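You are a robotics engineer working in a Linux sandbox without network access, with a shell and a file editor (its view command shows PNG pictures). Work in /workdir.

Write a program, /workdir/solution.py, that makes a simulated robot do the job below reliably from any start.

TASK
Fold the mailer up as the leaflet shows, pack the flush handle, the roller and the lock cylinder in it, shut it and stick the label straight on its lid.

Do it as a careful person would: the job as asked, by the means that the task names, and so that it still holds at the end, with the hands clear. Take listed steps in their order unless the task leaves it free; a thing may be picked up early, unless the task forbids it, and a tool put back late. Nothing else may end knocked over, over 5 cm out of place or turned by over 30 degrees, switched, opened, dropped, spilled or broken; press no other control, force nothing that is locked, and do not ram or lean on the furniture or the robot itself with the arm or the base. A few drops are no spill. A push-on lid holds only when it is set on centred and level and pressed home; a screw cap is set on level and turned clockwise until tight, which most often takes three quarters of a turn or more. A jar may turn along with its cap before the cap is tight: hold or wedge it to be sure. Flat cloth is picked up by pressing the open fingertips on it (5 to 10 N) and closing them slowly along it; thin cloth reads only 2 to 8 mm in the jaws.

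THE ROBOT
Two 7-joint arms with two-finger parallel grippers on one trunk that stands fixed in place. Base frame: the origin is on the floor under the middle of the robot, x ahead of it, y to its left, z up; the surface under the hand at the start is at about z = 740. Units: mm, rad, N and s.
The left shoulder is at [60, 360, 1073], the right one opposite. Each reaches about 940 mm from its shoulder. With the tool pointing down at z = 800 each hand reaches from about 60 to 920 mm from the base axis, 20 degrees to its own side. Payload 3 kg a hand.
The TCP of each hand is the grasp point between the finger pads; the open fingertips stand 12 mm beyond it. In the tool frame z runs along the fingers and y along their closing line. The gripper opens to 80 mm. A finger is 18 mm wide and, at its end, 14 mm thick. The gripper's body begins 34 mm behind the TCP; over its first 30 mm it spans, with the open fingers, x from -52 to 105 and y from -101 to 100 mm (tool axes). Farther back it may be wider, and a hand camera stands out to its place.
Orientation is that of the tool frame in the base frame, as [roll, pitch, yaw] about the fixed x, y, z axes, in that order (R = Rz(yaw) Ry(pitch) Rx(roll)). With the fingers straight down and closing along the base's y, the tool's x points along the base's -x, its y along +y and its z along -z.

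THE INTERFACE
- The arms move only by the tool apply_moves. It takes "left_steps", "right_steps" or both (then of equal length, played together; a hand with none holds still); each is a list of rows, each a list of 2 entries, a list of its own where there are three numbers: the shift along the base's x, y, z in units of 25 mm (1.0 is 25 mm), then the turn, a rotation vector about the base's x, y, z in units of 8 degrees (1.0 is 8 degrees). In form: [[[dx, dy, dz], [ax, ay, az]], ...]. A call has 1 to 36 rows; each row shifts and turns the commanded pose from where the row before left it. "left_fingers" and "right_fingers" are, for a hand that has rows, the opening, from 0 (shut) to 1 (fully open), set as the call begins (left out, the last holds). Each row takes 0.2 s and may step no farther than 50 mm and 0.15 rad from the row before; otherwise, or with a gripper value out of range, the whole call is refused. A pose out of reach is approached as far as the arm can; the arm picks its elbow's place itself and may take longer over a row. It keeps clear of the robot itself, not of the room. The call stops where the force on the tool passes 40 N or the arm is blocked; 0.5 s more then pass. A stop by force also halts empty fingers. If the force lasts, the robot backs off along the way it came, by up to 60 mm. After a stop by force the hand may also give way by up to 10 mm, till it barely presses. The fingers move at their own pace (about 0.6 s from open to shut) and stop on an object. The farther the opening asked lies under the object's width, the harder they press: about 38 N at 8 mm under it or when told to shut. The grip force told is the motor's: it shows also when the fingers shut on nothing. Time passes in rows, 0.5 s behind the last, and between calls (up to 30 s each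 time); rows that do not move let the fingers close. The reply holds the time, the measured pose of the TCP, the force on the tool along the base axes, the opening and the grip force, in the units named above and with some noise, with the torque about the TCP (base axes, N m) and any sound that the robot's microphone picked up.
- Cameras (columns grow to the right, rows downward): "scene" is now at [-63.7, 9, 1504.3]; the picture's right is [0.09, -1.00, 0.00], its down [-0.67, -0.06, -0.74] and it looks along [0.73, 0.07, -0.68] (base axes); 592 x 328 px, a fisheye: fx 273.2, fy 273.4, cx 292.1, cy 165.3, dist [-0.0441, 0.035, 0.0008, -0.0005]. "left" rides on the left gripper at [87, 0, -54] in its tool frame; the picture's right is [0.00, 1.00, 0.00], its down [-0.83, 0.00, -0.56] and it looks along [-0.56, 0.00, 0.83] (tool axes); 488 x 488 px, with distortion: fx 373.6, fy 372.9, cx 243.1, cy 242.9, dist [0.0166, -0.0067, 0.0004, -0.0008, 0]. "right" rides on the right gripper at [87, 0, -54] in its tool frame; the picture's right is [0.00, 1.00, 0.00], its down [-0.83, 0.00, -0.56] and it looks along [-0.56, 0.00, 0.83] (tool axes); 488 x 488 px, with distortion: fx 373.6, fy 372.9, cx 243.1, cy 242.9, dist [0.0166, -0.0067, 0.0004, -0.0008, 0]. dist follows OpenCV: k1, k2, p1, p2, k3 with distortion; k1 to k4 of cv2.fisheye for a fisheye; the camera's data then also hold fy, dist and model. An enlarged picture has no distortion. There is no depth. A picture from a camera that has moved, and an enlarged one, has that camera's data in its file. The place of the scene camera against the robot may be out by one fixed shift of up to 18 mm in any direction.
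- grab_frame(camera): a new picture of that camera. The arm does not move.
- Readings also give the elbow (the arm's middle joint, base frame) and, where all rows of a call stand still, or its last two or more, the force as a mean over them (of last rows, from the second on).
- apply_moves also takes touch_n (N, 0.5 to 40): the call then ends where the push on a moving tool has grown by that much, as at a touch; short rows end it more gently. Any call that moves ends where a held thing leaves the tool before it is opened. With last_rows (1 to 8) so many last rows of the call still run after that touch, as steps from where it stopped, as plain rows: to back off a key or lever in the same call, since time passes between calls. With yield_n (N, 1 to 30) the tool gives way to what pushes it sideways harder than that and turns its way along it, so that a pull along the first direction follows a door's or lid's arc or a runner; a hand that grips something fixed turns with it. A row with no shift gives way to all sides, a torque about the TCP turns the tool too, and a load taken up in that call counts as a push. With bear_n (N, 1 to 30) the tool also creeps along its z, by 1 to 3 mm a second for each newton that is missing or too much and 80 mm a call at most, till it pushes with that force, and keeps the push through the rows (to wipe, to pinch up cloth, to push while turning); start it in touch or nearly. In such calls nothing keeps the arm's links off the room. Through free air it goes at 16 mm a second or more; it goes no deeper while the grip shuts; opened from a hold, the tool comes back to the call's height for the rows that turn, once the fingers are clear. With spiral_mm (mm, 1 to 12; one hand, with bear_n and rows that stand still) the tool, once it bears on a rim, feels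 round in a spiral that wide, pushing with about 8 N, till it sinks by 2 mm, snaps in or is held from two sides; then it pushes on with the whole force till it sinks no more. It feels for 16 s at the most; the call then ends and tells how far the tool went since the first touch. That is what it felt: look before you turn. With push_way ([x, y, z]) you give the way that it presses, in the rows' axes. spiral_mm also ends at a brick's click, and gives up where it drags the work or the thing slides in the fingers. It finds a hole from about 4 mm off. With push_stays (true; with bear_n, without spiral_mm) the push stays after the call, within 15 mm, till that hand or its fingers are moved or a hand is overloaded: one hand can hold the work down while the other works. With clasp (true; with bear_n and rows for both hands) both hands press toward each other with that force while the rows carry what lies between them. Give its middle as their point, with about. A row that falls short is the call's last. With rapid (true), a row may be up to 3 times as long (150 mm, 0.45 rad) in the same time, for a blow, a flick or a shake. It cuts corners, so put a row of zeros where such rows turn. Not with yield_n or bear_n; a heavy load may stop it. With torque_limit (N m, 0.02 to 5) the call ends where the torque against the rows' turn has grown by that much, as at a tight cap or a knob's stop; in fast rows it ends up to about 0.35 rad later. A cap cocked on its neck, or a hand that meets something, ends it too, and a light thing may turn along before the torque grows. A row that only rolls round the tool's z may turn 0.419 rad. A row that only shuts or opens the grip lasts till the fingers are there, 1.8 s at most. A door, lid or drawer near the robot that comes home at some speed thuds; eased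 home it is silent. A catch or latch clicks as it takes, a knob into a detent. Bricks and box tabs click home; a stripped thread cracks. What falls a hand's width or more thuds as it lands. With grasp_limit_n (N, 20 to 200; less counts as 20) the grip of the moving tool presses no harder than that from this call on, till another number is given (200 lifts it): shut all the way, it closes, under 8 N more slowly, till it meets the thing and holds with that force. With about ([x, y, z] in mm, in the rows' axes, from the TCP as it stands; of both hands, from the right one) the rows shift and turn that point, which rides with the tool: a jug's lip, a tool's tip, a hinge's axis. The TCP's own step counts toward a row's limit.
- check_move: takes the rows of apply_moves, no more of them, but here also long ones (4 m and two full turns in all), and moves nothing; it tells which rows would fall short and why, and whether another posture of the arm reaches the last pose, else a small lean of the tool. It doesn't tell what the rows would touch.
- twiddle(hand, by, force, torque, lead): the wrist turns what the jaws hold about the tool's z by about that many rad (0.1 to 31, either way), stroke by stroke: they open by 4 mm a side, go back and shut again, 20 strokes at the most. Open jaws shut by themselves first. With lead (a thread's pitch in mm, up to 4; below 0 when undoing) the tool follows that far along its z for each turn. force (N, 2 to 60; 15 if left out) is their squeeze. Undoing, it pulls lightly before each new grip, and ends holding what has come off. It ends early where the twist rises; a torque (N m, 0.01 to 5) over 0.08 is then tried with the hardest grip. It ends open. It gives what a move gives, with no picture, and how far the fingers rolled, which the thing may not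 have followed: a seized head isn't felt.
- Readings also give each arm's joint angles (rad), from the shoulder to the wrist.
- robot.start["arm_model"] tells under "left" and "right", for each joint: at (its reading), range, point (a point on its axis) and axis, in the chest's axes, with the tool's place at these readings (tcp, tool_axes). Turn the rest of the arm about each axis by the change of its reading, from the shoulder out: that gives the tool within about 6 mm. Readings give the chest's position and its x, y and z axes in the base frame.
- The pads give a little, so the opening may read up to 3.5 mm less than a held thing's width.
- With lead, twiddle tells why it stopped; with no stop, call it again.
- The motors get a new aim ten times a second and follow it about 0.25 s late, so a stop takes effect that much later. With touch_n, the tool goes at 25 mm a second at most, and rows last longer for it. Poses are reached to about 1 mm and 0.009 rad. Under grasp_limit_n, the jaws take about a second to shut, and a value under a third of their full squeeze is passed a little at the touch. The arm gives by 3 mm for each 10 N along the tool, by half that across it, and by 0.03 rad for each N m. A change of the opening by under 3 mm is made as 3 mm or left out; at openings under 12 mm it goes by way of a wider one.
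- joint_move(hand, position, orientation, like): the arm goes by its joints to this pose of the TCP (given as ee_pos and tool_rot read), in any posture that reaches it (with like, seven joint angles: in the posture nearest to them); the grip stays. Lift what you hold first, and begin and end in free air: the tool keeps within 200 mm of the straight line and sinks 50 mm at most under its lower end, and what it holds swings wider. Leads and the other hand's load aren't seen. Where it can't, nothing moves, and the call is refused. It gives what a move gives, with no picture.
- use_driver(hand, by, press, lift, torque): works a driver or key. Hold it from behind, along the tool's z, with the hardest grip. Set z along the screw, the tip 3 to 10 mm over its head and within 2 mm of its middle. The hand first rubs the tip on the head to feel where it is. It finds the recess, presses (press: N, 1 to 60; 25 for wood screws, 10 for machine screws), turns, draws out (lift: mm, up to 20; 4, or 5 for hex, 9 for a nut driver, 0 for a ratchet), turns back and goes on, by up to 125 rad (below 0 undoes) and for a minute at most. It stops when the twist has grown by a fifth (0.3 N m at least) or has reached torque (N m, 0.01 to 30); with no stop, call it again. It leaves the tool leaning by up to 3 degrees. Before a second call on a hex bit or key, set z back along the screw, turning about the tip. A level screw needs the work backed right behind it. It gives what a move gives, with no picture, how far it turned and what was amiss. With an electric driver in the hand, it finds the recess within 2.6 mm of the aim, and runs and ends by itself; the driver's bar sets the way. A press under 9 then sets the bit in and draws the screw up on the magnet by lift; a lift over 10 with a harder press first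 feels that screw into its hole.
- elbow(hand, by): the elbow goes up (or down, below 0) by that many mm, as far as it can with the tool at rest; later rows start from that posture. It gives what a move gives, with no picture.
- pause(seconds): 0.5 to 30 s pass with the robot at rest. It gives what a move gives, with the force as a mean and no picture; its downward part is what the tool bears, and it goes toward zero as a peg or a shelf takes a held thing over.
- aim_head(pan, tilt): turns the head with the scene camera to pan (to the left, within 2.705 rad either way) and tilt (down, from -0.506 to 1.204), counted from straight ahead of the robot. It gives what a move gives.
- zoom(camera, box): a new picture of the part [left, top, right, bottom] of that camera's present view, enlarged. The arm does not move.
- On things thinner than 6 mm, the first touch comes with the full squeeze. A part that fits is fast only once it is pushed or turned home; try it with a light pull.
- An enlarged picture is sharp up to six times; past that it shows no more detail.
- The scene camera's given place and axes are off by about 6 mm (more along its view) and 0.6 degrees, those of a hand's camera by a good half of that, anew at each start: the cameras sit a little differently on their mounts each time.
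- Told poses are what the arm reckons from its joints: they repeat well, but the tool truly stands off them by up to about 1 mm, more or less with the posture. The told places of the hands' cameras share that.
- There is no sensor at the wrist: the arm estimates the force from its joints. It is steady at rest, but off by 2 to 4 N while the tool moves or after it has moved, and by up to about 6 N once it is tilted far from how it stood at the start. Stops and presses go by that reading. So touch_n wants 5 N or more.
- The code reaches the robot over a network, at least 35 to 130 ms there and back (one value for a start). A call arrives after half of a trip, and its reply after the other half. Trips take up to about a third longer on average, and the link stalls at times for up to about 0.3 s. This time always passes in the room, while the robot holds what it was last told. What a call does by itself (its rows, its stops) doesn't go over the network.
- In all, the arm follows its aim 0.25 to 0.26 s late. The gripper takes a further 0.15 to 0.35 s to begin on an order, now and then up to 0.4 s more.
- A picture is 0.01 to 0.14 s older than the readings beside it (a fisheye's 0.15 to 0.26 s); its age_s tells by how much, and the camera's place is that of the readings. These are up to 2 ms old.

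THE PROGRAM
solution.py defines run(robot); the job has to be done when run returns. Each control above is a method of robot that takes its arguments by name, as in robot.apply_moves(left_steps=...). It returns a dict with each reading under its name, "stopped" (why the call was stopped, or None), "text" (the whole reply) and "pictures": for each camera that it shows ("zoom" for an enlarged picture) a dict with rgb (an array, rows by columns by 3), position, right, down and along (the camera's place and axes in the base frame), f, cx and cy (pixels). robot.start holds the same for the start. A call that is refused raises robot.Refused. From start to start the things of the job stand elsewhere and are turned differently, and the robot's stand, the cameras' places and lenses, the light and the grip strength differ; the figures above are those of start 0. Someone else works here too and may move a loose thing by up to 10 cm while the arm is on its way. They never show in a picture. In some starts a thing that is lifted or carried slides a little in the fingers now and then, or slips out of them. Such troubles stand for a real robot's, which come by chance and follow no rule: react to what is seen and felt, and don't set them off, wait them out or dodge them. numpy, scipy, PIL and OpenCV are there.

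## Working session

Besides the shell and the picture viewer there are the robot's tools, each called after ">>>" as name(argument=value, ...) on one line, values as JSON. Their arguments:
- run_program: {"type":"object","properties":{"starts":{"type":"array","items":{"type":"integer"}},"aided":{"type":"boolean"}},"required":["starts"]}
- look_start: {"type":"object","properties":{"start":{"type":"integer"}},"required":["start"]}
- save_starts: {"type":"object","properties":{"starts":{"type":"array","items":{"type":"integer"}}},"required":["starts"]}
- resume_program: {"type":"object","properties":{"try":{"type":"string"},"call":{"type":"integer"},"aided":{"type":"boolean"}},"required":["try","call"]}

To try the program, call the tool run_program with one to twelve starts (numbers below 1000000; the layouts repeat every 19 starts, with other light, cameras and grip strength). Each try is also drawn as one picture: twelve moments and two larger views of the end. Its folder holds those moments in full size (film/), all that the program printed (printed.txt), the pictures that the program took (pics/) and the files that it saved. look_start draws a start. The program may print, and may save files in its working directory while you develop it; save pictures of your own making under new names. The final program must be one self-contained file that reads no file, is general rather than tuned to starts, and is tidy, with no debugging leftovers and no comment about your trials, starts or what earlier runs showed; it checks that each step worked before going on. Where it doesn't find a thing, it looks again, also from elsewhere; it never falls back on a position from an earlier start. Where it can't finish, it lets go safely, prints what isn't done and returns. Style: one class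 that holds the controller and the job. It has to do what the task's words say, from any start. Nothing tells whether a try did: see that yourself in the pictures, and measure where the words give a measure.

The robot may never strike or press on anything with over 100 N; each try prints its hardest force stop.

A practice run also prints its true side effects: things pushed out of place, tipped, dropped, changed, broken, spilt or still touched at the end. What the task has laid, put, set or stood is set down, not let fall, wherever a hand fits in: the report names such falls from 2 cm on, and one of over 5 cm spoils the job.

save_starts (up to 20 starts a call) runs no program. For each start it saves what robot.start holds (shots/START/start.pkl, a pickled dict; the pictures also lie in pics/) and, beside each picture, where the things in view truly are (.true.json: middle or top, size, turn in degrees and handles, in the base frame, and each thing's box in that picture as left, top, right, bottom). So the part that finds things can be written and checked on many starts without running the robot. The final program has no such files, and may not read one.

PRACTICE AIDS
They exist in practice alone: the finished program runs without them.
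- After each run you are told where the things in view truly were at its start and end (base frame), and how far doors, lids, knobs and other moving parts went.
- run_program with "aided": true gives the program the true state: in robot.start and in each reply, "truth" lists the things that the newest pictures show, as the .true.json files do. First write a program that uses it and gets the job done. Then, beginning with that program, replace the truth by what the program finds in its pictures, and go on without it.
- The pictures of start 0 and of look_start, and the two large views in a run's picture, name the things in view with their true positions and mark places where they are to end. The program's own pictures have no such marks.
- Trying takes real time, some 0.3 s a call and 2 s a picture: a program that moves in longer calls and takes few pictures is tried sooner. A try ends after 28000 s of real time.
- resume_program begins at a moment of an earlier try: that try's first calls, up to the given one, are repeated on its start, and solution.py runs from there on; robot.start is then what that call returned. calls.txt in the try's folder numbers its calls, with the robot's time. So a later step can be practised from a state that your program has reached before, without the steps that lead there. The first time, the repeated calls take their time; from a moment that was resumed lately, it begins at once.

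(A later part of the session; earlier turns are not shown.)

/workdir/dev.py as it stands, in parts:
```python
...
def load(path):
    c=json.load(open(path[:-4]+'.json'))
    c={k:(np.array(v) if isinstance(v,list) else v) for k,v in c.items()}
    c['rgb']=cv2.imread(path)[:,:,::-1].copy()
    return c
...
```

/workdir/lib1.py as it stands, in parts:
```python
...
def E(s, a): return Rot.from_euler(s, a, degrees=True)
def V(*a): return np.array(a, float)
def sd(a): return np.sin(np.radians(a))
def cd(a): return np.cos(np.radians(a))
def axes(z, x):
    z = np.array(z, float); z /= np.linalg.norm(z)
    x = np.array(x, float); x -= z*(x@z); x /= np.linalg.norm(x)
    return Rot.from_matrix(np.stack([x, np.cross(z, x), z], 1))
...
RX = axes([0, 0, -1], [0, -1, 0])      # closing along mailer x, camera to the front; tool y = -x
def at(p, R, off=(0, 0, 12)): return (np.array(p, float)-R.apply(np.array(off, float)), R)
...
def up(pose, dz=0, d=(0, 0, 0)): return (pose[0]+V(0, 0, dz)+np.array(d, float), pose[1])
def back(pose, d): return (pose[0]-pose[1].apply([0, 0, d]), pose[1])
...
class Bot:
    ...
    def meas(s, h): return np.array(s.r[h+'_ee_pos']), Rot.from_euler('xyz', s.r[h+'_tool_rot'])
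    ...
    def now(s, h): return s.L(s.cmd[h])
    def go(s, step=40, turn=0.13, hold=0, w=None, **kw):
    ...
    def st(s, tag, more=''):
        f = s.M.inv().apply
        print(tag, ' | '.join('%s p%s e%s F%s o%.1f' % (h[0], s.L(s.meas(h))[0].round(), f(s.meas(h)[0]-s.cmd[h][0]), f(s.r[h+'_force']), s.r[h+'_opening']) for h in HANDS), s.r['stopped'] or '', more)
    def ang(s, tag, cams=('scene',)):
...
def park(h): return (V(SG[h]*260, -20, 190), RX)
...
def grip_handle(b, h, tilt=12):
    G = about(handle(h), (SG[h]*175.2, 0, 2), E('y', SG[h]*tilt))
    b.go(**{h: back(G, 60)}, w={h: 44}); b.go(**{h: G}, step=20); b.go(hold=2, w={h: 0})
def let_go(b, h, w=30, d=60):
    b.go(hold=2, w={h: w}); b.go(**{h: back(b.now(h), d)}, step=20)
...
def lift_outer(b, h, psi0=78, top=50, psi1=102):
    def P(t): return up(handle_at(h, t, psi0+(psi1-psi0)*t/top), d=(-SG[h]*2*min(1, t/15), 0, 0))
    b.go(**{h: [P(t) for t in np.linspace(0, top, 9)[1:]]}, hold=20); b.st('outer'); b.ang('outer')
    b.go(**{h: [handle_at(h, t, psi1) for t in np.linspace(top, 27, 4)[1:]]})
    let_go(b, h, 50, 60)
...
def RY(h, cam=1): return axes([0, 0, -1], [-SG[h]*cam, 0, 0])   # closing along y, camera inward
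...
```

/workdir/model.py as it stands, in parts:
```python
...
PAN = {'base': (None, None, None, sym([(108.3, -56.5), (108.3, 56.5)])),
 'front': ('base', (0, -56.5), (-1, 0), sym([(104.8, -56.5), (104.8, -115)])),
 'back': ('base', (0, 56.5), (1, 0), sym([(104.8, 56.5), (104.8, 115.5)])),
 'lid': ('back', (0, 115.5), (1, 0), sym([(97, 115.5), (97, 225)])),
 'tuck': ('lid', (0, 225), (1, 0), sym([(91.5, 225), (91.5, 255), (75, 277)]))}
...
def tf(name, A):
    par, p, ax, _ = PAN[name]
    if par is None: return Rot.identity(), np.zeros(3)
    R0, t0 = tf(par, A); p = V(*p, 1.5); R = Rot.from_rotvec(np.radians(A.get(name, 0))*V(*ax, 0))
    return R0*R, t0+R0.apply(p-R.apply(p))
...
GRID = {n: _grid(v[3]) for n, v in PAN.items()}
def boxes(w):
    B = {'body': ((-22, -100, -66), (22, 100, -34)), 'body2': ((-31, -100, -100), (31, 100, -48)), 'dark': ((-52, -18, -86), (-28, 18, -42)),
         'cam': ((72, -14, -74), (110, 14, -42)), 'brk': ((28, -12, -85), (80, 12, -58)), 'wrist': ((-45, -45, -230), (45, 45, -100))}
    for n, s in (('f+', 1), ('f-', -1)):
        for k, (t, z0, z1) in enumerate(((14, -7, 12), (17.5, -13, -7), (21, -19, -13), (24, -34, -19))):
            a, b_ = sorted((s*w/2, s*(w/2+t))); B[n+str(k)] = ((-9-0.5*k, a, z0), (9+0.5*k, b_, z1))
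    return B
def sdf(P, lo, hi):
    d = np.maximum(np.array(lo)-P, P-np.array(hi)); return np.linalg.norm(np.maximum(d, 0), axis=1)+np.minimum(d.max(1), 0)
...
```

>>> resume_program(try="054_start10", call=145, aided=true)

```text
start 10: the program ran to its end; ended at 316 s after 16 calls; force stops 0; side effects: sp box left dust is still touched; sp box left back ear is still touched; sp box right inner is still touched; picture: runs/059_start10/film.png
truly, at the start (base frame, mm): mailer middle [531.0, -124.0, 741.0], turned -86.0 degrees; flush handle middle [750.0, 133.0, 748.0], turned 94.0 degrees; mailer inside top [535.0, -124.0, 743.0], turned -86.0 degrees; roller middle [375.0, 151.0, 748.0], turned 123.0 degrees; lock cylinder middle [467.0, 181.0, 747.0], turned -46.0 degrees; label middle [656.0, -441.0, 815.0], turned -95.0 degrees; mailer right outer wall middle [541.0, -262.0, 741.0], turned to -0.0 degrees (shut 90.0, open 0.0); mailer right front ear middle [456.0, -259.0, 741.0], turned to -0.0 degrees (shut 90.0, open 0.0); mailer right wall top middle [543.0, -295.0, 741.0], turned to 0.0 degrees (shut 90.0, open 0.0); mailer front wall middle [446.0, -130.0, 741.0], turned to 0.0 degrees (shut 90.0, open 0.0); mailer right inner wall middle [545.0, -327.0, 741.0], turned to 0.0 degrees (shut 90.0, open 0.0); mailer right back ear middle [625.0, -248.0, 741.0], turned to 0.0 degrees (shut 90.0, open 0.0); mailer back wall middle [617.0, -118.0, 741.0], turned to -0.0 degrees (shut 90.0, open 0.0); mailer right lid wing middle [710.0, -231.0, 741.0], turned to 0.0 degrees (shut 90.0, open 0.0); mailer lid middle [701.0, -113.0, 741.0], turned to -0.0 degrees (shut 90.0, open 0.0); mailer left front ear middle [438.0, 0.0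, 741.0], turned to -0.0 degrees (shut 90.0, open 0.0)
truly, at the end (base frame, mm): mailer middle [494.0, -67.0, 742.0], turned -92.0 degrees; flush handle middle [750.0, 133.0, 748.0], turned 94.0 degrees; mailer inside top [498.0, -67.0, 743.0], turned -92.0 degrees; roller middle [372.0, 156.0, 748.0], turned 122.0 degrees; lock cylinder middle [467.0, 181.0, 747.0], turned -46.0 degrees; mailer right outer wall middle [491.0, -175.0, 771.0], turned to 89.1 degrees (shut 90.0, open 0.0); mailer right inner wall middle [492.0, -162.0, 777.0], turned to 108.3 degrees (shut 90.0, open 0.0); mailer left back ear middle [532.0, 46.0, 771.0], turned to 69.4 degrees (shut 90.0, open 0.0); mailer right wall top middle [491.0, -173.0, 803.0], turned to 55.3 degrees (shut 90.0, open 0.0); mailer right front ear middle [456.0, -171.0, 773.0], turned to 89.3 degrees (shut 90.0, open 0.0); mailer left outer wall middle [498.0, 71.0, 742.0], turned to 0.4 degrees (shut 90.0, open 0.0); mailer left front ear middle [462.0, 44.0, 773.0], turned to 79.8 degrees (shut 90.0, open 0.0); mailer left inner wall middle [499.0, 113.0, 771.0], turned to 74.7 degrees (shut 90.0, open 0.0); mailer left wall top middle [499.0, 104.0, 742.0], turned to 3.4 degrees (shut 90.0, open 0.0); mailer front wall middle [434.0, -65.0, 771.0], turned to 82.6 degrees (shut 90.0, open 0.0); mailer back wall middle [553.0, -68.0, 771.0], turned to 86.4 degrees (shut 90.0, open 0.0)
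truly, parts that move: mailer right outer wall turns from 90 (shut) to 0 (open) degrees: -0 at the start, -0 to 90.4 on the way, 89.1 at the end; mailer right front ear turns from 90 (shut) to 0 (open) degrees: -0 at the start, -0 to 90 on the way, 89.3 at the end; mailer right wall top turns from 90 (shut) to 0 (open) degrees: 0 at the start, 0 to 70.1 on the way, 55.3 at the end; mailer front wall turns from 90 (shut) to 0 (open) degrees: 0 at the start, 0 to 82.6 on the way, 82.6 at the end; mailer right inner wall turns from 90 (shut) to 0 (open) degrees: 0 at the start, 0 to 120.5 on the way, 108.3 at the end; mailer right back ear turns from 90 (shut) to 0 (open) degrees: 0 at the start, 0 to 0 on the way, 0 at the end; mailer back wall turns from 90 (shut) to 0 (open) degrees: -0 at the start, -0 to 86.7 on the way, 86.4 at the end; mailer right lid wing turns from 90 (shut) to 0 (open) degrees: 0 at the start, 0 to 0 on the way, 0 at the end
0 l p[-119.   14.   37.] e[-0.1  0.1  0. ] F[-1.  -2.9  0.4] o2.5 | r p[106.  -7.  31.] e[ 1.4  0.2 -0.1] F[ 2.5 -1.6 13.2] o9.0  []
10 l p[-119.   14.   37.] e[0.2 0.1 0. ] F[ 1.  -2.8  0.8] o2.5 | r p[106.  -7.  31.] e[1.1 0.3 0.2] F[0.7 0.9 3.5] o10.8  []
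  [2] z: Router=90 Rinner=120 Lbe=69 Rtop=57 Rfe=90 Lfe=80 Linner=75 Ltop=3 front=82 back=86 @[ 2.1 -4.   1. ] yaw-1.0 tilt0
bear15 l p[-119.   14.   37.] e[-0.   0.1  0. ] F[ 0.  -2.4  1.2] o2.5 | r p[106.  -6.  31.] e[ 0.8  0.8 -0.5] F[ 2.4  0.  14.1] o10.8  []
  [4] z: Rinner=115 Rtop=63 @[ 2.1 -4.   2. ] yaw+0.0 tilt0
bear22 l p[-119.   14.   37.] e[0.  0.  0.2] F[ 0.  -2.3  1.2] o2.5 | r p[106.  -6.  30.] e[ 0.8  0.9 -1.3] F[ 3.6 -2.4 22.3] o11.2  []
  [6] z: Rinner=108 Rtop=69 @[ 1.1 -4.   2. ] yaw+0.0 tilt0
bear30 l p[-119.   14.   37.] e[-0.1 -0.1  0.2] F[-0.5 -2.2  1.1] o2.5 | r p[106.  -6.  30.] e[ 0.7  1.2 -1.4] F[ 5.  -3.9 28.3] o11.2  []
  [8] z:  @[ 1.1 -3.   2. ] yaw+0.0 tilt0
open l p[-119.   14.   37.] e[0.3 0.2 0.1] F[ 0.3 -0.6  1.2] o2.5 | r p[106.  -7.  32.] e[1.1 0.3 0.8] F[ 0.6 -0.1 -0.5] o32.5  []
  [10] z: Rtop=55 @[ 2.1 -4.   2. ] yaw-1.0 tilt0
```

```bash
cd /workdir && cat > exp.py <<'E'
def main(b):
    b.o = V(498, -65, 740); b.M = E('z', -91); b.strict = False
    h = 'right'; C = ('scene', 'right')
    Z = [[[0, 0, 0], [0, 0, 0]]]
    def S(r): return [l for l in r['text'].split('\n') if any(k in l for k in ('sound', 'click', 'heard', 'mic'))]
    def A(tag):
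        r = b.robot.grab_frame(camera='scene'); T = {t['name']: t for t in r['truth']}
        r = b.robot.grab_frame(camera='right'); T.update({t['name']: t for t in r['truth']})
        print(tag, 'o%.1f' % b.r['right_opening'], 'F', b.r['right_force'], 'z', b.r['right_ee_pos'][2], [T.get('mailer right '+k, {}).get('now') for k in ('outer wall', 'wall top', 'inner wall')], S(b.r), b.r['stopped'])
    for n, w in ((20, 12), (20, 0), (24, 0), (24, 10), (24, 13), (30, 13), (30, 0), (30, 13)):
        b.r = r = b.robot.apply_moves(right_steps=Z*12, bear_n=n, right_fingers=w/80, push_stays=True); A('bear%d w%d' % (n, w))
    b.r = r = b.robot.apply_moves(right_steps=[[[0, 0, 0.5], [0, 0, 0]]]+Z*8, right_fingers=0.4); A('open')
E
cat lib1.py exp.py > solution.py
```

```text
(no output)
```

>>> resume_program(try="054_start10", call=145, aided=true)

```text
start 10: the program ran to its end; ended at 326 s after 27 calls; force stops 0; side effects: sp box left dust is still touched; sp box left back ear is still touched; picture: runs/060_start10/film.png
truly, at the start (base frame, mm): mailer middle [531.0, -124.0, 741.0], turned -86.0 degrees; flush handle middle [750.0, 133.0, 748.0], turned 94.0 degrees; mailer inside top [535.0, -124.0, 743.0], turned -86.0 degrees; roller middle [375.0, 151.0, 748.0], turned 123.0 degrees; lock cylinder middle [467.0, 181.0, 747.0], turned -46.0 degrees; label middle [656.0, -441.0, 815.0], turned -95.0 degrees; mailer right outer wall middle [541.0, -262.0, 741.0], turned to -0.0 degrees (shut 90.0, open 0.0); mailer right front ear middle [456.0, -259.0, 741.0], turned to -0.0 degrees (shut 90.0, open 0.0); mailer right wall top middle [543.0, -295.0, 741.0], turned to 0.0 degrees (shut 90.0, open 0.0); mailer front wall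 middle [446.0, -130.0, 741.0], turned to 0.0 degrees (shut 90.0, open 0.0); mailer right inner wall middle [545.0, -327.0, 741.0], turned to 0.0 degrees (shut 90.0, open 0.0); mailer right back ear middle [625.0, -248.0, 741.0], turned to 0.0 degrees (shut 90.0, open 0.0); mailer back wall middle [617.0, -118.0, 741.0], turned to -0.0 degrees (shut 90.0, open 0.0); mailer right lid wing middle [710.0, -231.0, 741.0], turned to 0.0 degrees (shut 90.0, open 0.0); mailer lid middle [701.0, -113.0, 741.0], turned to -0.0 degrees (shut 90.0, open 0.0); mailer left front ear middle [438.0, 0.0, 741.0], turned to -0.0 degrees (shut 90.0, open 0.0)
truly, at the end (base frame, mm): mailer middle [494.0, -66.0, 742.0], turned -92.0 degrees; flush handle middle [750.0, 133.0, 748.0], turned 94.0 degrees; mailer inside top [498.0, -66.0, 743.0], turned -92.0 degrees; roller middle [372.0, 156.0, 748.0], turned 122.0 degrees; lock cylinder middle [467.0, 181.0, 747.0], turned -46.0 degrees; label middle [656.0, -441.0, 815.0], turned -95.0 degrees; mailer right inner wall middle [491.0, -167.0, 772.0], turned to 92.0 degrees (shut 90.0, open 0.0); mailer right outer wall middle [490.0, -174.0, 771.0], turned to 89.5 degrees (shut 90.0, open 0.0); mailer left back ear middle [533.0, 46.0, 771.0], turned to 69.9 degrees (shut 90.0, open 0.0); mailer right front ear middle [458.0, -170.0, 771.0], turned to 89.5 degrees (shut 90.0, open 0.0); mailer right wall top middle [490.0, -171.0, 801.0], turned to 87.3 degrees (shut 90.0, open 0.0); mailer left outer wall middle [499.0, 72.0, 742.0], turned to 0.4 degrees (shut 90.0, open 0.0); mailer left front ear middle [465.0, 44.0, 771.0], turned to 79.8 degrees (shut 90.0, open 0.0); mailer left inner wall middle [500.0, 114.0, 771.0], turned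 to 74.7 degrees (shut 90.0, open 0.0); mailer left wall top middle [500.0, 105.0, 742.0], turned to 3.4 degrees (shut 90.0, open 0.0); mailer front wall middle [436.0, -64.0, 771.0], turned to 87.7 degrees (shut 90.0, open 0.0)
truly, parts that move: mailer right outer wall turns from 90 (shut) to 0 (open) degrees: -0 at the start, -0 to 90.4 on the way, 89.5 at the end; mailer right front ear turns from 90 (shut) to 0 (open) degrees: -0 at the start, -0 to 90.1 on the way, 89.5 at the end; mailer right wall top turns from 90 (shut) to 0 (open) degrees: 0 at the start, 0 to 88.8 on the way, 87.3 at the end; mailer front wall turns from 90 (shut) to 0 (open) degrees: 0 at the start, 0 to 87.7 on the way, 87.7 at the end; mailer right inner wall turns from 90 (shut) to 0 (open) degrees: 0 at the start, 0 to 117.6 on the way, 92 at the end; mailer right back ear turns from 90 (shut) to 0 (open) degrees: 0 at the start, 0 to 0 on the way, 0 at the end; mailer back wall turns from 90 (shut) to 0 (open) degrees: -0 at the start, -0 to 86.7 on the way, 86.6 at the end; mailer right lid wing turns from 90 (shut) to 0 (open) degrees: 0 at the start, 0 to 0 on the way, 0 at the end
bear20 w12 o12.4 F [-2.7, -3.1, 19.6] z 770.6 [89.8, 64.4, 111.5] [] None
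bear20 w0 o9.0 F [-2.9, -5.2, 18.9] z 770.4 [90.2, 67.5, 112.5] [] None
bear24 w0 o9.0 F [-4.4, -6.0, 24.7] z 770.4 [90.2, 67.3, 112.7] [] None
bear24 w10 o11.5 F [-2.6, -4.0, 24.8] z 769.9 [90.4, 68.8, 108.1] [] None
bear24 w13 o11.2 F [-2.6, -4.1, 25.5] z 769.9 [90.4, 68.9, 108.2] [] None
bear30 w13 o11.2 F [-3.6, -4.3, 28.4] z 769.8 [90.4, 68.9, 108.2] [] None
bear30 w0 o9.0 F [-3.5, -6.4, 29.7] z 769.9 [90.3, 71.0, 109.1] [] None
bear30 w13 o13.0 F [-3.5, -1.2, 28.6] z 767.8 [90.4, 88.8, 91.6] ['heard: click, click'] None
open o31.9 F [1.5, -0.2, 0.9] z 768.9 [89.5, 87.3, 92.0] [] None
```

```bash
cd /workdir
cat >> lib1.py <<'E'
ZR = [[[0, 0, 0], [0, 0, 0]]]
def heard(r): return ' '.join(l for l in r['text'].split('\n') if 'heard' in l)
def roll(b, h, t0=25, y=-8):
    s = SG[h]
    def O(x, z, tilt, w): return at((s*x, y, z), E('y', s*tilt)*RX, (0, -s*w/2, 12))
    T = 38
    def A(t, w=80):
        if t < 90-T: return O(108.3+66*cd(t)+2*cd(T)-10*sd(T), 1.5+66*sd(t)-2*sd(T)-10*cd(T), T, w)
        r = 56-5*(t-52)/38
        return O(108.3+r*cd(t)+1.5*sd(t), 1.5+r*sd(t)-1.5*cd(t), T, w)
    s0 = O(182, 11, T, 80)
    b.go(**{h: back(up(s0, 10), 70)}, w={h: 80}); b.go(**{h: [back(up(s0, 5), 20), s0]}, step=15)
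    b.go(**{h: [A(t) for t in np.linspace(t0+2, 90, 12)]}, step=8); b.st('90'); b.ang('90')
    b.go(**{h: O(110.8, 52, 38, 44)}, w={h: 44}, step=6, hold=2)
    b.go(**{h: [O(110.8, 52, 15, 44), O(110.8, 46, 0, 44)]}, step=6, turn=0.08); b.st('down'); b.ang('down')
    b.strict = False
    for w, z in ((37, 38), (30, 31), (23, 27), (17, 25), (12, 24)):
        b.go(**{h: O(110.3, z, 0, w)}, w={h: w}, hold=2)
    b.st('12'); b.ang('12')
    seat(b, h)
def seat(b, h):
    for n, w in ((20, 12), (20, 0), (26, 10), (30, 0), (30, 13))+((20, 0), (26, 10), (30, 0), (30, 13))*2:
        b.r = r = b.robot.apply_moves(**{h+'_steps': ZR*10, h+'_fingers': w/80}, bear_n=n, push_stays=True); b.n += 1
        print('bear', n, w, 'o%.1f' % r[h+'_opening'], r[h+'_ee_pos'][2], heard(r), r['stopped'] or '')
        if 'click' in heard(r): break
    b.cmd[h] = b.meas(h)
    b.go(**{h: up(b.now(h), 8)}, w={h: 24}, hold=2); b.strict = True
E
cat > exp.py <<'E'
def main(b):
    b.o = V(494, -66, 740); b.M = E('z', -92); b.strict = True
    b.go(right=(V(105.3, -8, 42), RX), w={'right': 24}); b.go(hold=3, w={'right': 0})
    let_go(b, 'left', 24, 70); b.ang('free')
    grip_handle(b, 'left'); b.st('handle'); b.ang('handle')
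    lift_outer(b, 'left')
    roll(b, 'left')
    b.go(left=up(b.now('left'), 60)); let_go(b, 'right', 24, 60)
    b.go(left=park('left'), right=park('right')); b.ang('end', ('scene', 'left', 'right'))
E
cat lib1.py exp.py > solution.py; tail -4 runs/060_start10/calls.txt | cut -c1-150
```

```text
169 323.8 s grab_frame
170 326.2 s apply_moves
171 326.3 s grab_frame
172 326.4 s grab_frame
```

>>> resume_program(try="060_start10", call=172, aided=true)

```text
start 10: the program ran to its end; ended at 361 s after 21 calls; force stops 1, the hardest at 40 N; side effects: sp box right side is still touched; sp box right inner is still touched; sp box left side is still touched; sp box left inner is still touched; picture: runs/061_start10/film.png
truly, at the start (base frame, mm): mailer middle [531.0, -124.0, 741.0], turned -86.0 degrees; flush handle middle [750.0, 133.0, 748.0], turned 94.0 degrees; mailer inside top [535.0, -124.0, 743.0], turned -86.0 degrees; roller middle [375.0, 151.0, 748.0], turned 123.0 degrees; lock cylinder middle [467.0, 181.0, 747.0], turned -46.0 degrees; label middle [656.0, -441.0, 815.0], turned -95.0 degrees; mailer right outer wall middle [541.0, -262.0, 741.0], turned to -0.0 degrees (shut 90.0, open 0.0); mailer right front ear middle [456.0, -259.0, 741.0], turned to -0.0 degrees (shut 90.0, open 0.0); mailer right wall top middle [543.0, -295.0, 741.0], turned to 0.0 degrees (shut 90.0, open 0.0); mailer front wall middle [446.0, -130.0, 741.0], turned to 0.0 degrees (shut 90.0, open 0.0); mailer right inner wall middle [545.0, -327.0, 741.0], turned to 0.0 degrees (shut 90.0, open 0.0); mailer right back ear middle [625.0, -248.0, 741.0], turned to 0.0 degrees (shut 90.0, open 0.0); mailer back wall middle [617.0, -118.0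, 741.0], turned to -0.0 degrees (shut 90.0, open 0.0); mailer right lid wing middle [710.0, -231.0, 741.0], turned to 0.0 degrees (shut 90.0, open 0.0); mailer lid middle [701.0, -113.0, 741.0], turned to -0.0 degrees (shut 90.0, open 0.0); mailer left front ear middle [438.0, 0.0, 741.0], turned to -0.0 degrees (shut 90.0, open 0.0)
truly, at the end (base frame, mm): mailer middle [494.0, -70.0, 742.0], turned -92.0 degrees; flush handle middle [750.0, 133.0, 748.0], turned 94.0 degrees; mailer inside top [498.0, -70.0, 743.0], turned -92.0 degrees; roller middle [372.0, 156.0, 748.0], turned 122.0 degrees; lock cylinder middle [467.0, 181.0, 747.0], turned -46.0 degrees; label middle [656.0, -441.0, 815.0], turned -95.0 degrees; mailer left inner wall middle [498.0, 19.0, 796.0], turned to 110.9 degrees (shut 90.0, open 0.0); mailer right inner wall middle [490.0, -171.0, 772.0], turned to 96.3 degrees (shut 90.0, open 0.0); mailer right outer wall middle [490.0, -178.0, 771.0], turned to 89.6 degrees (shut 90.0, open 0.0); mailer right wall top middle [490.0, -175.0, 801.0], turned to 84.1 degrees (shut 90.0, open 0.0); mailer left wall top middle [499.0, 45.0, 804.0], turned to 7.7 degrees (shut 90.0, open 0.0); mailer right front ear middle [457.0, -173.0, 771.0], turned to 89.5 degrees (shut 90.0, open 0.0); mailer left outer wall middle [499.0, 42.0, 771.0], turned to 83.3 degrees (shut 90.0, open 0.0); mailer left front ear middle [466.0, 37.0, 771.0], turned to 88.8 degrees (shut 90.0, open 0.0); mailer left back ear middle [532.0, 35.0, 771.0], turned to 88.6 degrees (shut 90.0, open 0.0); mailer front wall middle [437.0, -67.0, 771.0], turned to 87.9 degrees (shut 90.0, open 0.0)
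truly, parts that move: mailer right outer wall turns from 90 (shut) to 0 (open) degrees: -0 at the start, -0 to 90.4 on the way, 89.6 at the end; mailer right front ear turns from 90 (shut) to 0 (open) degrees: -0 at the start, -0 to 90.1 on the way, 89.5 at the end; mailer right wall top turns from 90 (shut) to 0 (open) degrees: 0 at the start, 0 to 88.8 on the way, 84.1 at the end; mailer front wall turns from 90 (shut) to 0 (open) degrees: 0 at the start, 0 to 87.9 on the way, 87.9 at the end; mailer right inner wall turns from 90 (shut) to 0 (open) degrees: 0 at the start, 0 to 117.6 on the way, 96.3 at the end; mailer right back ear turns from 90 (shut) to 0 (open) degrees: 0 at the start, 0 to 0 on the way, 0 at the end; mailer back wall turns from 90 (shut) to 0 (open) degrees: -0 at the start, -0 to 86.7 on the way, 85.6 at the end; mailer right lid wing turns from 90 (shut) to 0 (open) degrees: 0 at the start, 0 to 0 on the way, 0 at the end
  [5] free: Rinner=93 Router=90 Rtop=87 Rfe=90 Lbe=70 Lfe=80 Linner=75 Ltop=3 front=88 @[0. 0. 2.] yaw+0.0 tilt0
handle l p[-183.    0.   40.] e[ 0.6  0.4 -0.7] F[ 1.9 -0.5  1.9] o2.5 | r p[105.  -9.  42.] e[-0.5 -0.7 -0.1] F[-2.1  1.4 -0.9] o9.3  
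  [9] handle:  @[0. 0. 2.] yaw+0.0 tilt0
outer l p[-140.    0.   91.] e[-0.5  0.2 -0.8] F[-2.4 -0.6 -0.3] o2.5 | r p[106.  -9.  42.] e[ 0.4 -0.7 -0.2] F[ 3.7 -0.3  2.3] o9.3  
  [11] outer: Linner=48 Rinner=95 Rtop=85 Louter=51 Lbe=83 Lfe=85 @[1. 0. 2.] yaw+0.0 tilt0
90 l p[-85.  -8.  86.] e[ 0.6 -0.2 -0.6] F[-3.2 -1.2  0.5] o79.7 | r p[106.  -9.  42.] e[ 0.4 -0.7  0. ] F[ 2.5 -0.5  1.4] o9.3  
  [18] 90: Linner=77 Louter=90 Lfe=90 Lbe=90 @[1. 0. 2.] yaw+0.0 tilt0
call 20 l p[-92.  -6.  62.] e[-3.   2.1  3.6] F[-1.3  0.3  0.1] o43.7 | r p[108.  -9.  42.] e[ 3.2 -1.  -0.2] F[1.  0.2 0.1] o9.3 stopped in row 10 (left hand): the force on the tool passed its limit at 40 N (the readings are from after the stop) (hand on the other arm); the commanded pose is now the measured one 
ABORT
  [21] end: Linner=111 Ltop=8 Louter=83 @[3.  0.1 1. ] yaw+0.0 tilt0
```

```bash
cd /workdir && cat >> lib1.py <<'E'
def front_hold(h, x=68, z=50, lean=30): return (V(SG[h]*x, -57.5, z), E('y', SG[h]*lean)*RY(h, -1))
E
cat > exp.py <<'E'
def main(b):
    b.o = V(494, -66, 740); b.M = E('z', -92); b.strict = True
    G = front_hold('right')
    b.go(right=[up(b.now('right'), 70), back(G, 75)], w={'right': 30}); b.go(right=G, step=20); b.go(hold=2, w={'right': 0})
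    let_go(b, 'left', 24, 70); b.ang('free')
    grip_handle(b, 'left'); b.st('handle'); b.ang('handle')
    lift_outer(b, 'left')
    roll(b, 'left')
    b.go(left=up(b.now('left'), 60)); let_go(b, 'right', 24, 60)
    b.go(left=park('left'), right=park('right')); b.ang('end', ('scene', 'left', 'right'))
E
cat lib1.py exp.py > solution.py
```

```text
(no output)
```

>>> resume_program(try="060_start10", call=172, aided=true)

```text
start 10: the program ran to its end; ended at 387 s after 36 calls; force stops 0; side effects: sp box front is still touched; picture: runs/062_start10/film.png
truly, at the start (base frame, mm): mailer middle [531.0, -124.0, 741.0], turned -86.0 degrees; flush handle middle [750.0, 133.0, 748.0], turned 94.0 degrees; mailer inside top [535.0, -124.0, 743.0], turned -86.0 degrees; roller middle [375.0, 151.0, 748.0], turned 123.0 degrees; lock cylinder middle [467.0, 181.0, 747.0], turned -46.0 degrees; label middle [656.0, -441.0, 815.0], turned -95.0 degrees; mailer right outer wall middle [541.0, -262.0, 741.0], turned to -0.0 degrees (shut 90.0, open 0.0); mailer right front ear middle [456.0, -259.0, 741.0], turned to -0.0 degrees (shut 90.0, open 0.0); mailer right wall top middle [543.0, -295.0, 741.0], turned to 0.0 degrees (shut 90.0, open 0.0); mailer front wall middle [446.0, -130.0, 741.0], turned to 0.0 degrees (shut 90.0, open 0.0); mailer right inner wall middle [545.0, -327.0, 741.0], turned to 0.0 degrees (shut 90.0, open 0.0); mailer right back ear middle [625.0, -248.0, 741.0], turned to 0.0 degrees (shut 90.0, open 0.0); mailer back wall middle [617.0, -118.0, 741.0], turned to -0.0 degrees (shut 90.0, open 0.0); mailer right lid wing middle [710.0, -231.0, 741.0], turned to 0.0 degrees (shut 90.0, open 0.0); mailer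 lid middle [701.0, -113.0, 741.0], turned to -0.0 degrees (shut 90.0, open 0.0); mailer left front ear middle [438.0, 0.0, 741.0], turned to -0.0 degrees (shut 90.0, open 0.0)
truly, at the end (base frame, mm): mailer middle [493.0, -66.0, 742.0], turned -92.0 degrees; flush handle middle [750.0, 133.0, 748.0], turned 94.0 degrees; mailer inside top [497.0, -67.0, 743.0], turned -92.0 degrees; roller middle [372.0, 156.0, 748.0], turned 122.0 degrees; lock cylinder middle [467.0, 181.0, 747.0], turned -46.0 degrees; label middle [656.0, -441.0, 815.0], turned -95.0 degrees; mailer left wall top middle [497.0, 39.0, 801.0], turned to 89.0 degrees (shut 90.0, open 0.0); mailer left inner wall middle [497.0, 35.0, 772.0], turned to 90.3 degrees (shut 90.0, open 0.0); mailer left outer wall middle [497.0, 42.0, 771.0], turned to 89.5 degrees (shut 90.0, open 0.0); mailer left front ear middle [466.0, 40.0, 770.0], turned to 89.5 degrees (shut 90.0, open 0.0); mailer left back ear middle [529.0, 37.0, 770.0], turned to 89.5 degrees (shut 90.0, open 0.0); mailer front wall middle [436.0, -64.0, 771.0], turned to 89.8 degrees (shut 90.0, open 0.0); mailer right outer wall middle [488.0, -175.0, 771.0], turned to 89.5 degrees (shut 90.0, open 0.0); mailer lid middle [552.0, -69.0, 856.0], turned to -0.9 degrees (shut 90.0, open 0.0); mailer back wall middle [550.0, -69.0, 771.0], turned to 89.2 degrees (shut 90.0, open 0.0); mailer tuck flap middle [554.0, -69.0, 936.0], turned to -0.0 degrees (shut 90.0, open 0.0)
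truly, parts that move: mailer right outer wall turns from 90 (shut) to 0 (open) degrees: -0 at the start, -0 to 89.5 on the way, 89.5 at the end; mailer right front ear turns from 90 (shut) to 0 (open) degrees: -0 at the start, -0 to 89.5 on the way, 89.5 at the end; mailer right wall top turns from 90 (shut) to 0 (open) degrees: 0 at the start, 0 to 87.3 on the way, 86.9 at the end; mailer front wall turns from 90 (shut) to 0 (open) degrees: 0 at the start, 0 to 89.9 on the way, 89.8 at the end; mailer right inner wall turns from 90 (shut) to 0 (open) degrees: 0 at the start, 0 to 92.4 on the way, 92.4 at the end; mailer right back ear turns from 90 (shut) to 0 (open) degrees: 0 at the start, 0 to 0 on the way, 0 at the end; mailer back wall turns from 90 (shut) to 0 (open) degrees: -0 at the start, -0 to 89.2 on the way, 89.2 at the end; mailer right lid wing turns from 90 (shut) to 0 (open) degrees: 0 at the start, 0 to 0 on the way, 0 at the end
  [6] free: Rfe=90 Rinner=92 Rtop=87 front=90 Router=90 Lbe=70 Lfe=80 Linner=75 Ltop=3 @[ 0. -1.  2.] yaw+0.0 tilt0
handle l p[-183.   -0.   41.] e[ 0.5 -0.3 -0.5] F[ 0.4 -2.9 -1. ] o2.5 | r p[ 68. -58.  49.] e[-0.3 -0.9 -0.7] F[-3.4  1.8 -0.5] o2.8  
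  [10] handle:  @[-1. -1.  2.] yaw+0.0 tilt0
outer l p[-140.    0.   92.] e[-0.6  0.1  0.1] F[-2.5 -1.5  0. ] o2.5 | r p[ 69. -59.  49.] e[ 0.9 -1.  -0.8] F[ 2.   1.1 -0.6] o2.8  
  [12] outer: Linner=48 Louter=50 Lbe=83 Lfe=86 @[ 1. -1.  2.] yaw+0.0 tilt0
90 l p[-85.  -8.  86.] e[ 0.6 -0.3 -0.4] F[-2.8 -0.5  1.2] o79.7 | r p[ 68. -59.  49.] e[ 0.3 -1.1 -0.7] F[-0.8  0.8  0.2] o2.8  
  [19] 90: Linner=78 Ltop=5 Louter=90 Lfe=90 Lbe=90 @[ 1. -1.  2.] yaw-1.0 tilt0
down l p[-88.  -8.  57.] e[ 0.5  0.3 -0.5] F[ 0.3 -1.7  0.9] o43.7 | r p[ 68. -59.  49.] e[ 0.1 -1.1 -0.7] F[-2.   2.1 -0.9] o2.8  
  [22] down: Linner=113 Ltop=8 @[ 0. -1.  2.] yaw-1.0 tilt0
call 26 l p[-100.   -8.   38.] e[1.5 0.4 1.1] F[-2.2 -0.2 -0.8] o17.7 | r p[ 68. -59.  49.] e[ 0.5 -1.  -0.7] F[ 0.3 -0.2 -1.3] o2.8 stopped in row 3 (left hand): the held thing left the tool; the commanded pose is now the measured one 
12 l p[-103.   -8.   37.] e[ 0.8 -0.   0.9] F[ 1.3 -2.5  0.8] o13.6 | r p[ 67. -58.  49.] e[-1.   0.2 -0.2] F[-2.9  1.7 -0.2] o2.8  
  [28] 12: Linner=127 Ltop=44 @[-1. -1.  2.] yaw+0.0 tilt0
bear 20 12 o13.3 771.7  
bear 20 0 o8.7 770.7  
bear 26 10 o11.8 769.8  
bear 30 0 o9.0 769.7  
bear 30 13 o13.0 767.5 heard: click, click 
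call 35 l p[-104.   -8.   83.] e[ -1.3  -2.  -12.2] F[ 0.7 -0.4  1.9] o23.9 | r p[ 68. -59.  49.] e[ 0.   0.  -0.1] F[-0.4  2.4 -0.7] o2.8  
ABORT
  [36] end: Ltop=89 Linner=90 @[ 1. -1.  2.] yaw+0.0 tilt0
```

View /workdir/runs/062_start10/film.png

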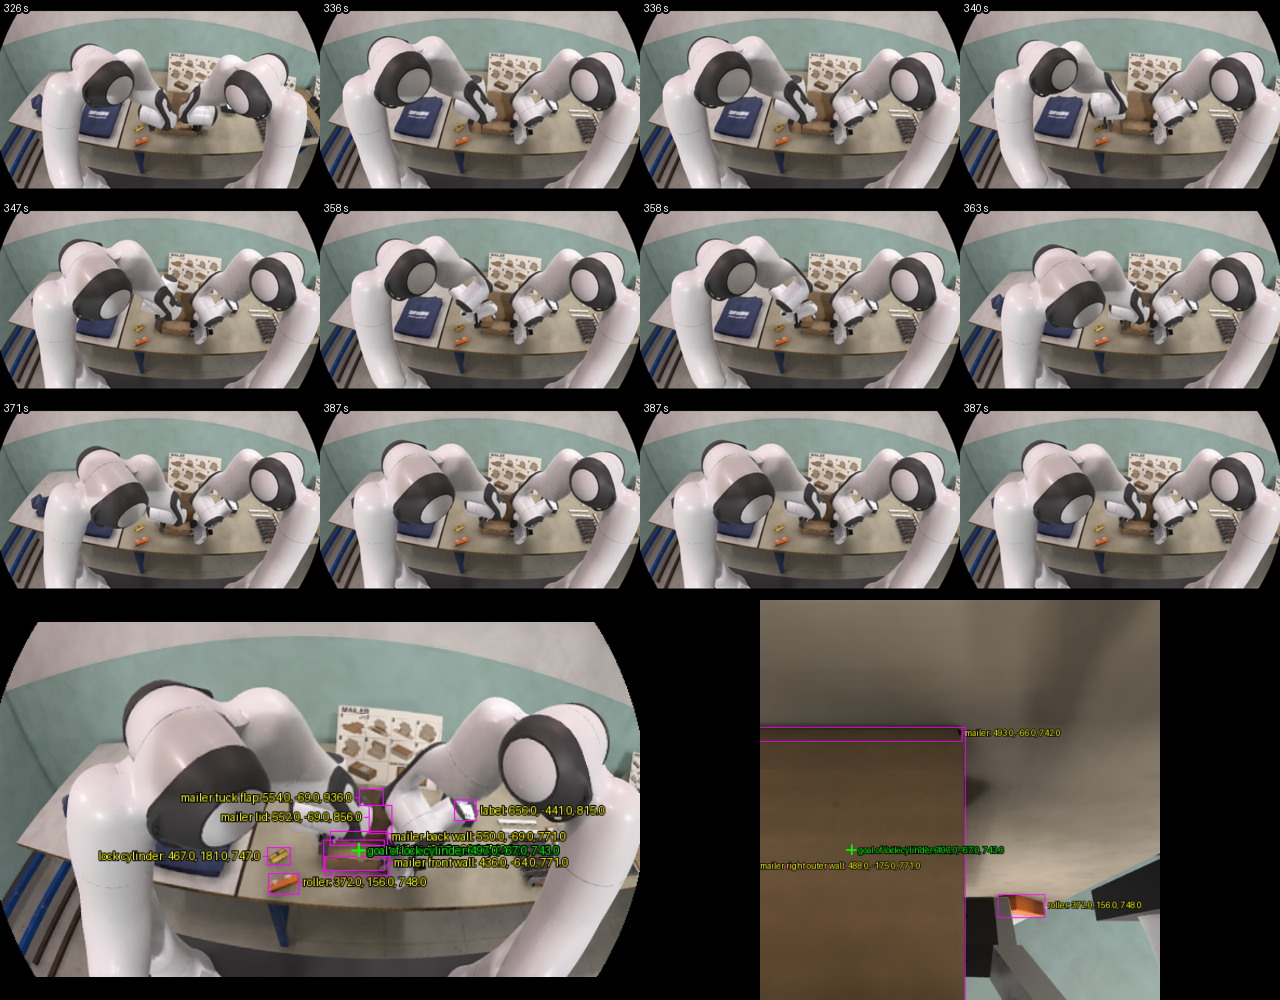

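```bash
cd /workdir && tail -3 runs/062_start10/calls.txt; ls v | head -50; cat shots/10/pics/*scene.true.json | python3 -c "
import json,sys
d=json.load(sys.stdin)
for t in (d if isinstance(d,list) else d.get('things',d)):
    if not t['name'].startswith('mailer ') or 'inside' in t['name'] or 'lid' in t['name'] or 'tuck' in t['name']: print(t)"
```

```text
206 386.3 s apply_moves
207 387.3 s apply_moves
208 387.4 s grab_frame
a.png
b.png
c.png
lay.png
m0.png
m1.png
m2.png
{'name': 'mailer', 'centre': [531.0, -124.0, 741.0], 'size': [216.0, 113.0, 3.0], 'yaw': -86.0, 'tilt': 0, 'foot_top_z': [740.0, 743.0], 'box': [316, 194, 382, 223]}
{'name': 'flush handle', 'centre': [750.0, 133.0, 748.0], 'size': [110.0, 32.0, 17.0], 'yaw': 94.0, 'tilt': 0, 'foot_top_z': [740.0, 757.0], 'box': [267, 156, 295, 165]}
{'name': 'mailer inside', 'top': [535.0, -124.0, 743.0], 'size': [172.0, 86.0], 'yaw': -86.0}
{'name': 'roller', 'centre': [375.0, 151.0, 748.0], 'size': [90.0, 31.0, 17.0], 'yaw': 123.0, 'tilt': 0, 'foot_top_z': [740.0, 757.0], 'box': [249, 232, 278, 251]}
{'name': 'lock cylinder', 'centre': [467.0, 181.0, 747.0], 'size': [60.0, 32.0, 17.0], 'yaw': -46.0, 'tilt': 8, 'foot_top_z': [737.0, 758.0], 'box': [247, 208, 268, 224]}
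{'name': 'label', 'centre': [656.0, -441.0, 815.0], 'size': [76.0, 90.0, 0.0], 'yaw': -95.0, 'tilt': 0, 'foot_top_z': [814.0, 816.0], 'box': [418, 164, 440, 183]}
{'name': 'mailer right lid wing', 'centre': [710.0, -231.0, 741.0], 'handles': [[723.0, -251.0, 741.0]], 'moves': 'turns', 'axis': [-1.0, -0.07, 0.0], 'pivot': [706.0, -210.0, 741.0], 'now': 0.0, 'shut_open': [90.0, 0.0], 'box': [365, 165, 379, 184]}
{'name': 'mailer lid', 'centre': [701.0, -113.0, 741.0], 'moves': 'turns', 'axis': [0.07, -1.0, 0.0], 'pivot': [647.0, -116.0, 741.0], 'now': -0.0, 'shut_open': [90.0, 0.0], 'box': [317, 164, 369, 185]}
```

```bash
cd /workdir
cat > opt1.py <<'E'
from model import *
from scipy.optimize import differential_evolution as de
import sys
A = dict(front=90, back=90, lid=float(sys.argv[1]))
for S in 'LR': A.update({S+'outer': 90, S+'top': 90, S+'inner': 90, S+'fe': 90, S+'be': 90})
P = np.concatenate([(lambda R, t: R.apply(GRID[n])+t)(*tf(n, A)) for n in PAN if n not in ('base','Lfe','Rfe','Lbe','Rbe')])
P = P[P[:,2]>25][::2]
Ln = float(sys.argv[2])
B = list(boxes(40).values())
def pose(v):
    phi, g, psi, chi, x, y, z = v
    Rz = E('z', phi)   # item axis = Rz*y
    R = Rz*E('y', chi)*E('x', psi)*RX
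    tip = V(x, y, z+8)+Rz.apply([0, -g, 0])
    return at(tip, R, (0,0,12)), Rz
def cost(v, show=False):
    (p, R), Rz = pose(v)
    Q = R.inv().apply(P-p); d = min(sdf(Q, lo, hi).min() for lo, hi in B)-1.5
    C = Rz.apply([[a*16, b_*Ln/2, 0] for a in (-1, 1) for b_ in (-1, 1)])+V(v[4], v[5], 0)
    m = min(55-np.abs(C[:, 1]).max(), 96-np.abs(C[:, 0]).max())
    if show: print('clear %.1f margin %.1f' % (d, m))
    return v[6]+10*max(0, 3-d)+10*max(0, 5-m)
for chi in (0.01, 15, 30):
    r = de(cost, [(0, 95), (0, Ln/2-18), (-45, 45), (-chi, chi), (-40, 40), (-30, 30), (3, 70)], maxiter=40, popsize=12, seed=1, polish=False)
    print('phi g psi chi x y z', r.x, 'drop %.0f' % (r.x[6]-3), end=' '); cost(r.x, True)
E
(python3 opt1.py 0 110 > o1.txt &  python3 opt1.py -20 110 > o2.txt; wait); cat o1.txt o2.txt
```

```text
phi g psi chi x y z [45.7 16.  38.1 -0.  21.8  0.1 43.2] drop 40 clear 3.2 margin 5.0
phi g psi chi x y z [47.5 24.  36.2  3.1 -9.4 -0.6 45.6] drop 43 clear 3.1 margin 5.5
phi g psi chi x y z [47.9 25.3 43.3  7.6 23.1  0.8 45. ] drop 42 clear 3.4 margin 5.5
phi g psi chi x y z [46.3 12.6 23.7 -0.  30.9  0.  33.3] drop 30 clear 3.2 margin 5.4
phi g psi chi x y z [ 46.4   1.1  12.6 -13.5   9.6  -0.4  27. ] drop 24 clear 3.1 margin 5.1
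phi g psi chi x y z [ 90.1  35.    1.7 -25.9 -12.9   6.2  37.2] drop 34 clear 3.1 margin 28.1
```

```bash
cd /workdir && sed -i 's/for chi in (0.01, 15, 30):/for chi, lo in ((0.01, 60), (15, 60), (15, 88)):/; s/\[(0, 95), (0, Ln\/2-18)/[(lo, 92), (0, Ln\/2-30)/' opt1.py && (python3 opt1.py -42 110 > o1.txt &  python3 opt1.py -55 110 > o2.txt; wait); cat o1.txt o2.txt; python3 - <<'E'
import json,glob
import numpy as np
for n in ('flush handle','roller','lock cylinder'):
    S=set()
    for i in range(19):
        d=json.load(open(glob.glob(f'shots/{i}/pics/*scene.true.json')[0]))
        for t in d:
            if t['name']==n: S.add((tuple(t['size']),t['tilt'],tuple(t['foot_top_z'])))
    print(n,S)
E
```

```text
phi g psi chi x y z [60.7 10.2 15.2  0.  17.7 -7.4 34.6] drop 32 clear 3.0 margin 6.7
phi g psi chi x y z [ 90.2  13.3   1.3 -14.4 -23.8   0.8  24.7] drop 22 clear 3.2 margin 17.2
phi g psi chi x y z [ 90.4  17.7  -0.2 -13.9  21.2   0.5  23.6] drop 21 clear 3.1 margin 19.7
phi g psi chi x y z [60.4 17.9 15.3  0.  22.8  2.7 27.8] drop 25 clear 3.0 margin 11.2
phi g psi chi x y z [63.6 21.6  4.8 -8.1 18.1  8.5 19.3] drop 16 clear 3.2 margin 7.7
phi g psi chi x y z [90.   5.6  0.  -9.6 -6.7 -1.6 19.3] drop 16 clear 3.1 margin 34.3Traceback (most recent call last):
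  File "<stdin>", line 8, in <module>
TypeError: string indices must be integers, not 'str'
```

```bash
cd /workdir && cat > exp.py <<'E'
def main(b):
    b.o = V(493, -66, 740); b.M = E('z', -92); b.strict = False
    let_go(b, 'right', 24, 70); b.go(right=park('right')); b.go(left=[up(b.now('left'), 60), park('left')]); b.ang('end', ('scene',))
    b.o = V(0, 0, 740); b.M = E('z', 0)
    for p, yaw in (((750, 133), 90), ((467, 181), 90), ((372, 156), 90)):
        R = axes([0, 0, -1], [0, 1, 0])*E('y', 0)
        b.go(left=(V(p[0], p[1]+25, 75), R), w={'left': 80}); b.ang('i', ('left',))
    b.go(left=(V(500, 230, 200), R))
E
cat lib1.py exp.py > solution.py
```

```text
(no output)
```

>>> resume_program(try="062_start10", call=207, aided=true)

```text
start 10: the program ran to its end; ended at 404 s after 12 calls; force stops 0; side effects: none; picture: runs/063_start10/film.png
truly, at the start (base frame, mm): mailer middle [531.0, -124.0, 741.0], turned -86.0 degrees; flush handle middle [750.0, 133.0, 748.0], turned 94.0 degrees; mailer inside top [535.0, -124.0, 743.0], turned -86.0 degrees; roller middle [375.0, 151.0, 748.0], turned 123.0 degrees; lock cylinder middle [467.0, 181.0, 747.0], turned -46.0 degrees; label middle [656.0, -441.0, 815.0], turned -95.0 degrees; mailer right outer wall middle [541.0, -262.0, 741.0], turned to -0.0 degrees (shut 90.0, open 0.0); mailer right front ear middle [456.0, -259.0, 741.0], turned to -0.0 degrees (shut 90.0, open 0.0); mailer right wall top middle [543.0, -295.0, 741.0], turned to 0.0 degrees (shut 90.0, open 0.0); mailer front wall middle [446.0, -130.0, 741.0], turned to 0.0 degrees (shut 90.0, open 0.0); mailer right inner wall middle [545.0, -327.0, 741.0], turned to 0.0 degrees (shut 90.0, open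 0.0); mailer right back ear middle [625.0, -248.0, 741.0], turned to 0.0 degrees (shut 90.0, open 0.0); mailer back wall middle [617.0, -118.0, 741.0], turned to -0.0 degrees (shut 90.0, open 0.0); mailer right lid wing middle [710.0, -231.0, 741.0], turned to 0.0 degrees (shut 90.0, open 0.0); mailer lid middle [701.0, -113.0, 741.0], turned to -0.0 degrees (shut 90.0, open 0.0); mailer left front ear middle [438.0, 0.0, 741.0], turned to -0.0 degrees (shut 90.0, open 0.0)
truly, at the end (base frame, mm): mailer middle [493.0, -66.0, 741.0], turned -92.0 degrees; flush handle middle [750.0, 133.0, 748.0], turned 94.0 degrees; mailer inside top [497.0, -67.0, 743.0], turned -92.0 degrees; roller middle [372.0, 156.0, 748.0], turned 122.0 degrees; lock cylinder middle [467.0, 181.0, 747.0], turned -46.0 degrees; label middle [656.0, -441.0, 815.0], turned -95.0 degrees; mailer right lid wing middle [546.0, -187.0, 856.0], turned to 1.1 degrees (shut 90.0, open 0.0); mailer right wall top middle [488.0, -172.0, 801.0], turned to 86.9 degrees (shut 90.0, open 0.0); mailer left lid wing middle [557.0, 50.0, 856.0], turned to -1.4 degrees (shut 90.0, open 0.0); mailer right outer wall middle [488.0, -175.0, 771.0], turned to 89.5 degrees (shut 90.0, open 0.0); mailer right inner wall middle [488.0, -168.0, 772.0], turned to 92.4 degrees (shut 90.0, open 0.0); mailer left wall top middle [497.0, 39.0, 801.0], turned to 89.0 degrees (shut 90.0, open 0.0); mailer left outer wall middle [497.0, 42.0, 771.0], turned to 89.5 degrees (shut 90.0, open 0.0); mailer tuck flap middle [554.0, -69.0, 936.0], turned to -0.0 degrees (shut 90.0, open 0.0); mailer lid middle [552.0, -69.0, 855.0], turned to -0.9 degrees (shut 90.0, open 0.0); folded blue work t-shirt middle [558.0, 480.0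, 769.0], turned -89.0 degrees
truly, parts that move: mailer right outer wall turns from 90 (shut) to 0 (open) degrees: -0 at the start, -0 to 89.5 on the way, 89.5 at the end; mailer right front ear turns from 90 (shut) to 0 (open) degrees: -0 at the start, -0 to 89.5 on the way, 89.5 at the end; mailer right wall top turns from 90 (shut) to 0 (open) degrees: 0 at the start, 0 to 87.3 on the way, 86.9 at the end; mailer front wall turns from 90 (shut) to 0 (open) degrees: 0 at the start, 0 to 89.9 on the way, 89.8 at the end; mailer right inner wall turns from 90 (shut) to 0 (open) degrees: 0 at the start, 0 to 92.4 on the way, 92.4 at the end; mailer right back ear turns from 90 (shut) to 0 (open) degrees: 0 at the start, 0 to 0 on the way, 0 at the end; mailer back wall turns from 90 (shut) to 0 (open) degrees: -0 at the start, -0 to 89.2 on the way, 89.2 at the end; mailer right lid wing turns from 90 (shut) to 0 (open) degrees: 0 at the start, 0 to 1.1 on the way, 1.1 at the end
  [5] end: Rtop=87 Ltop=89 Louter=90 Router=90 Lfe=90 Rfe=90 Rinner=92 Linner=90 Lbe=90 @[0. 0. 1.] yaw+0.0 tilt0
  [7] i: back=89 @[493. -66.   1.] yaw-92.0 tilt0
  [9] i: front=90 @[493. -66.   1.] yaw-92.0 tilt0
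  [11] i:  @[493. -66.   1.] yaw-92.0 tilt0
```

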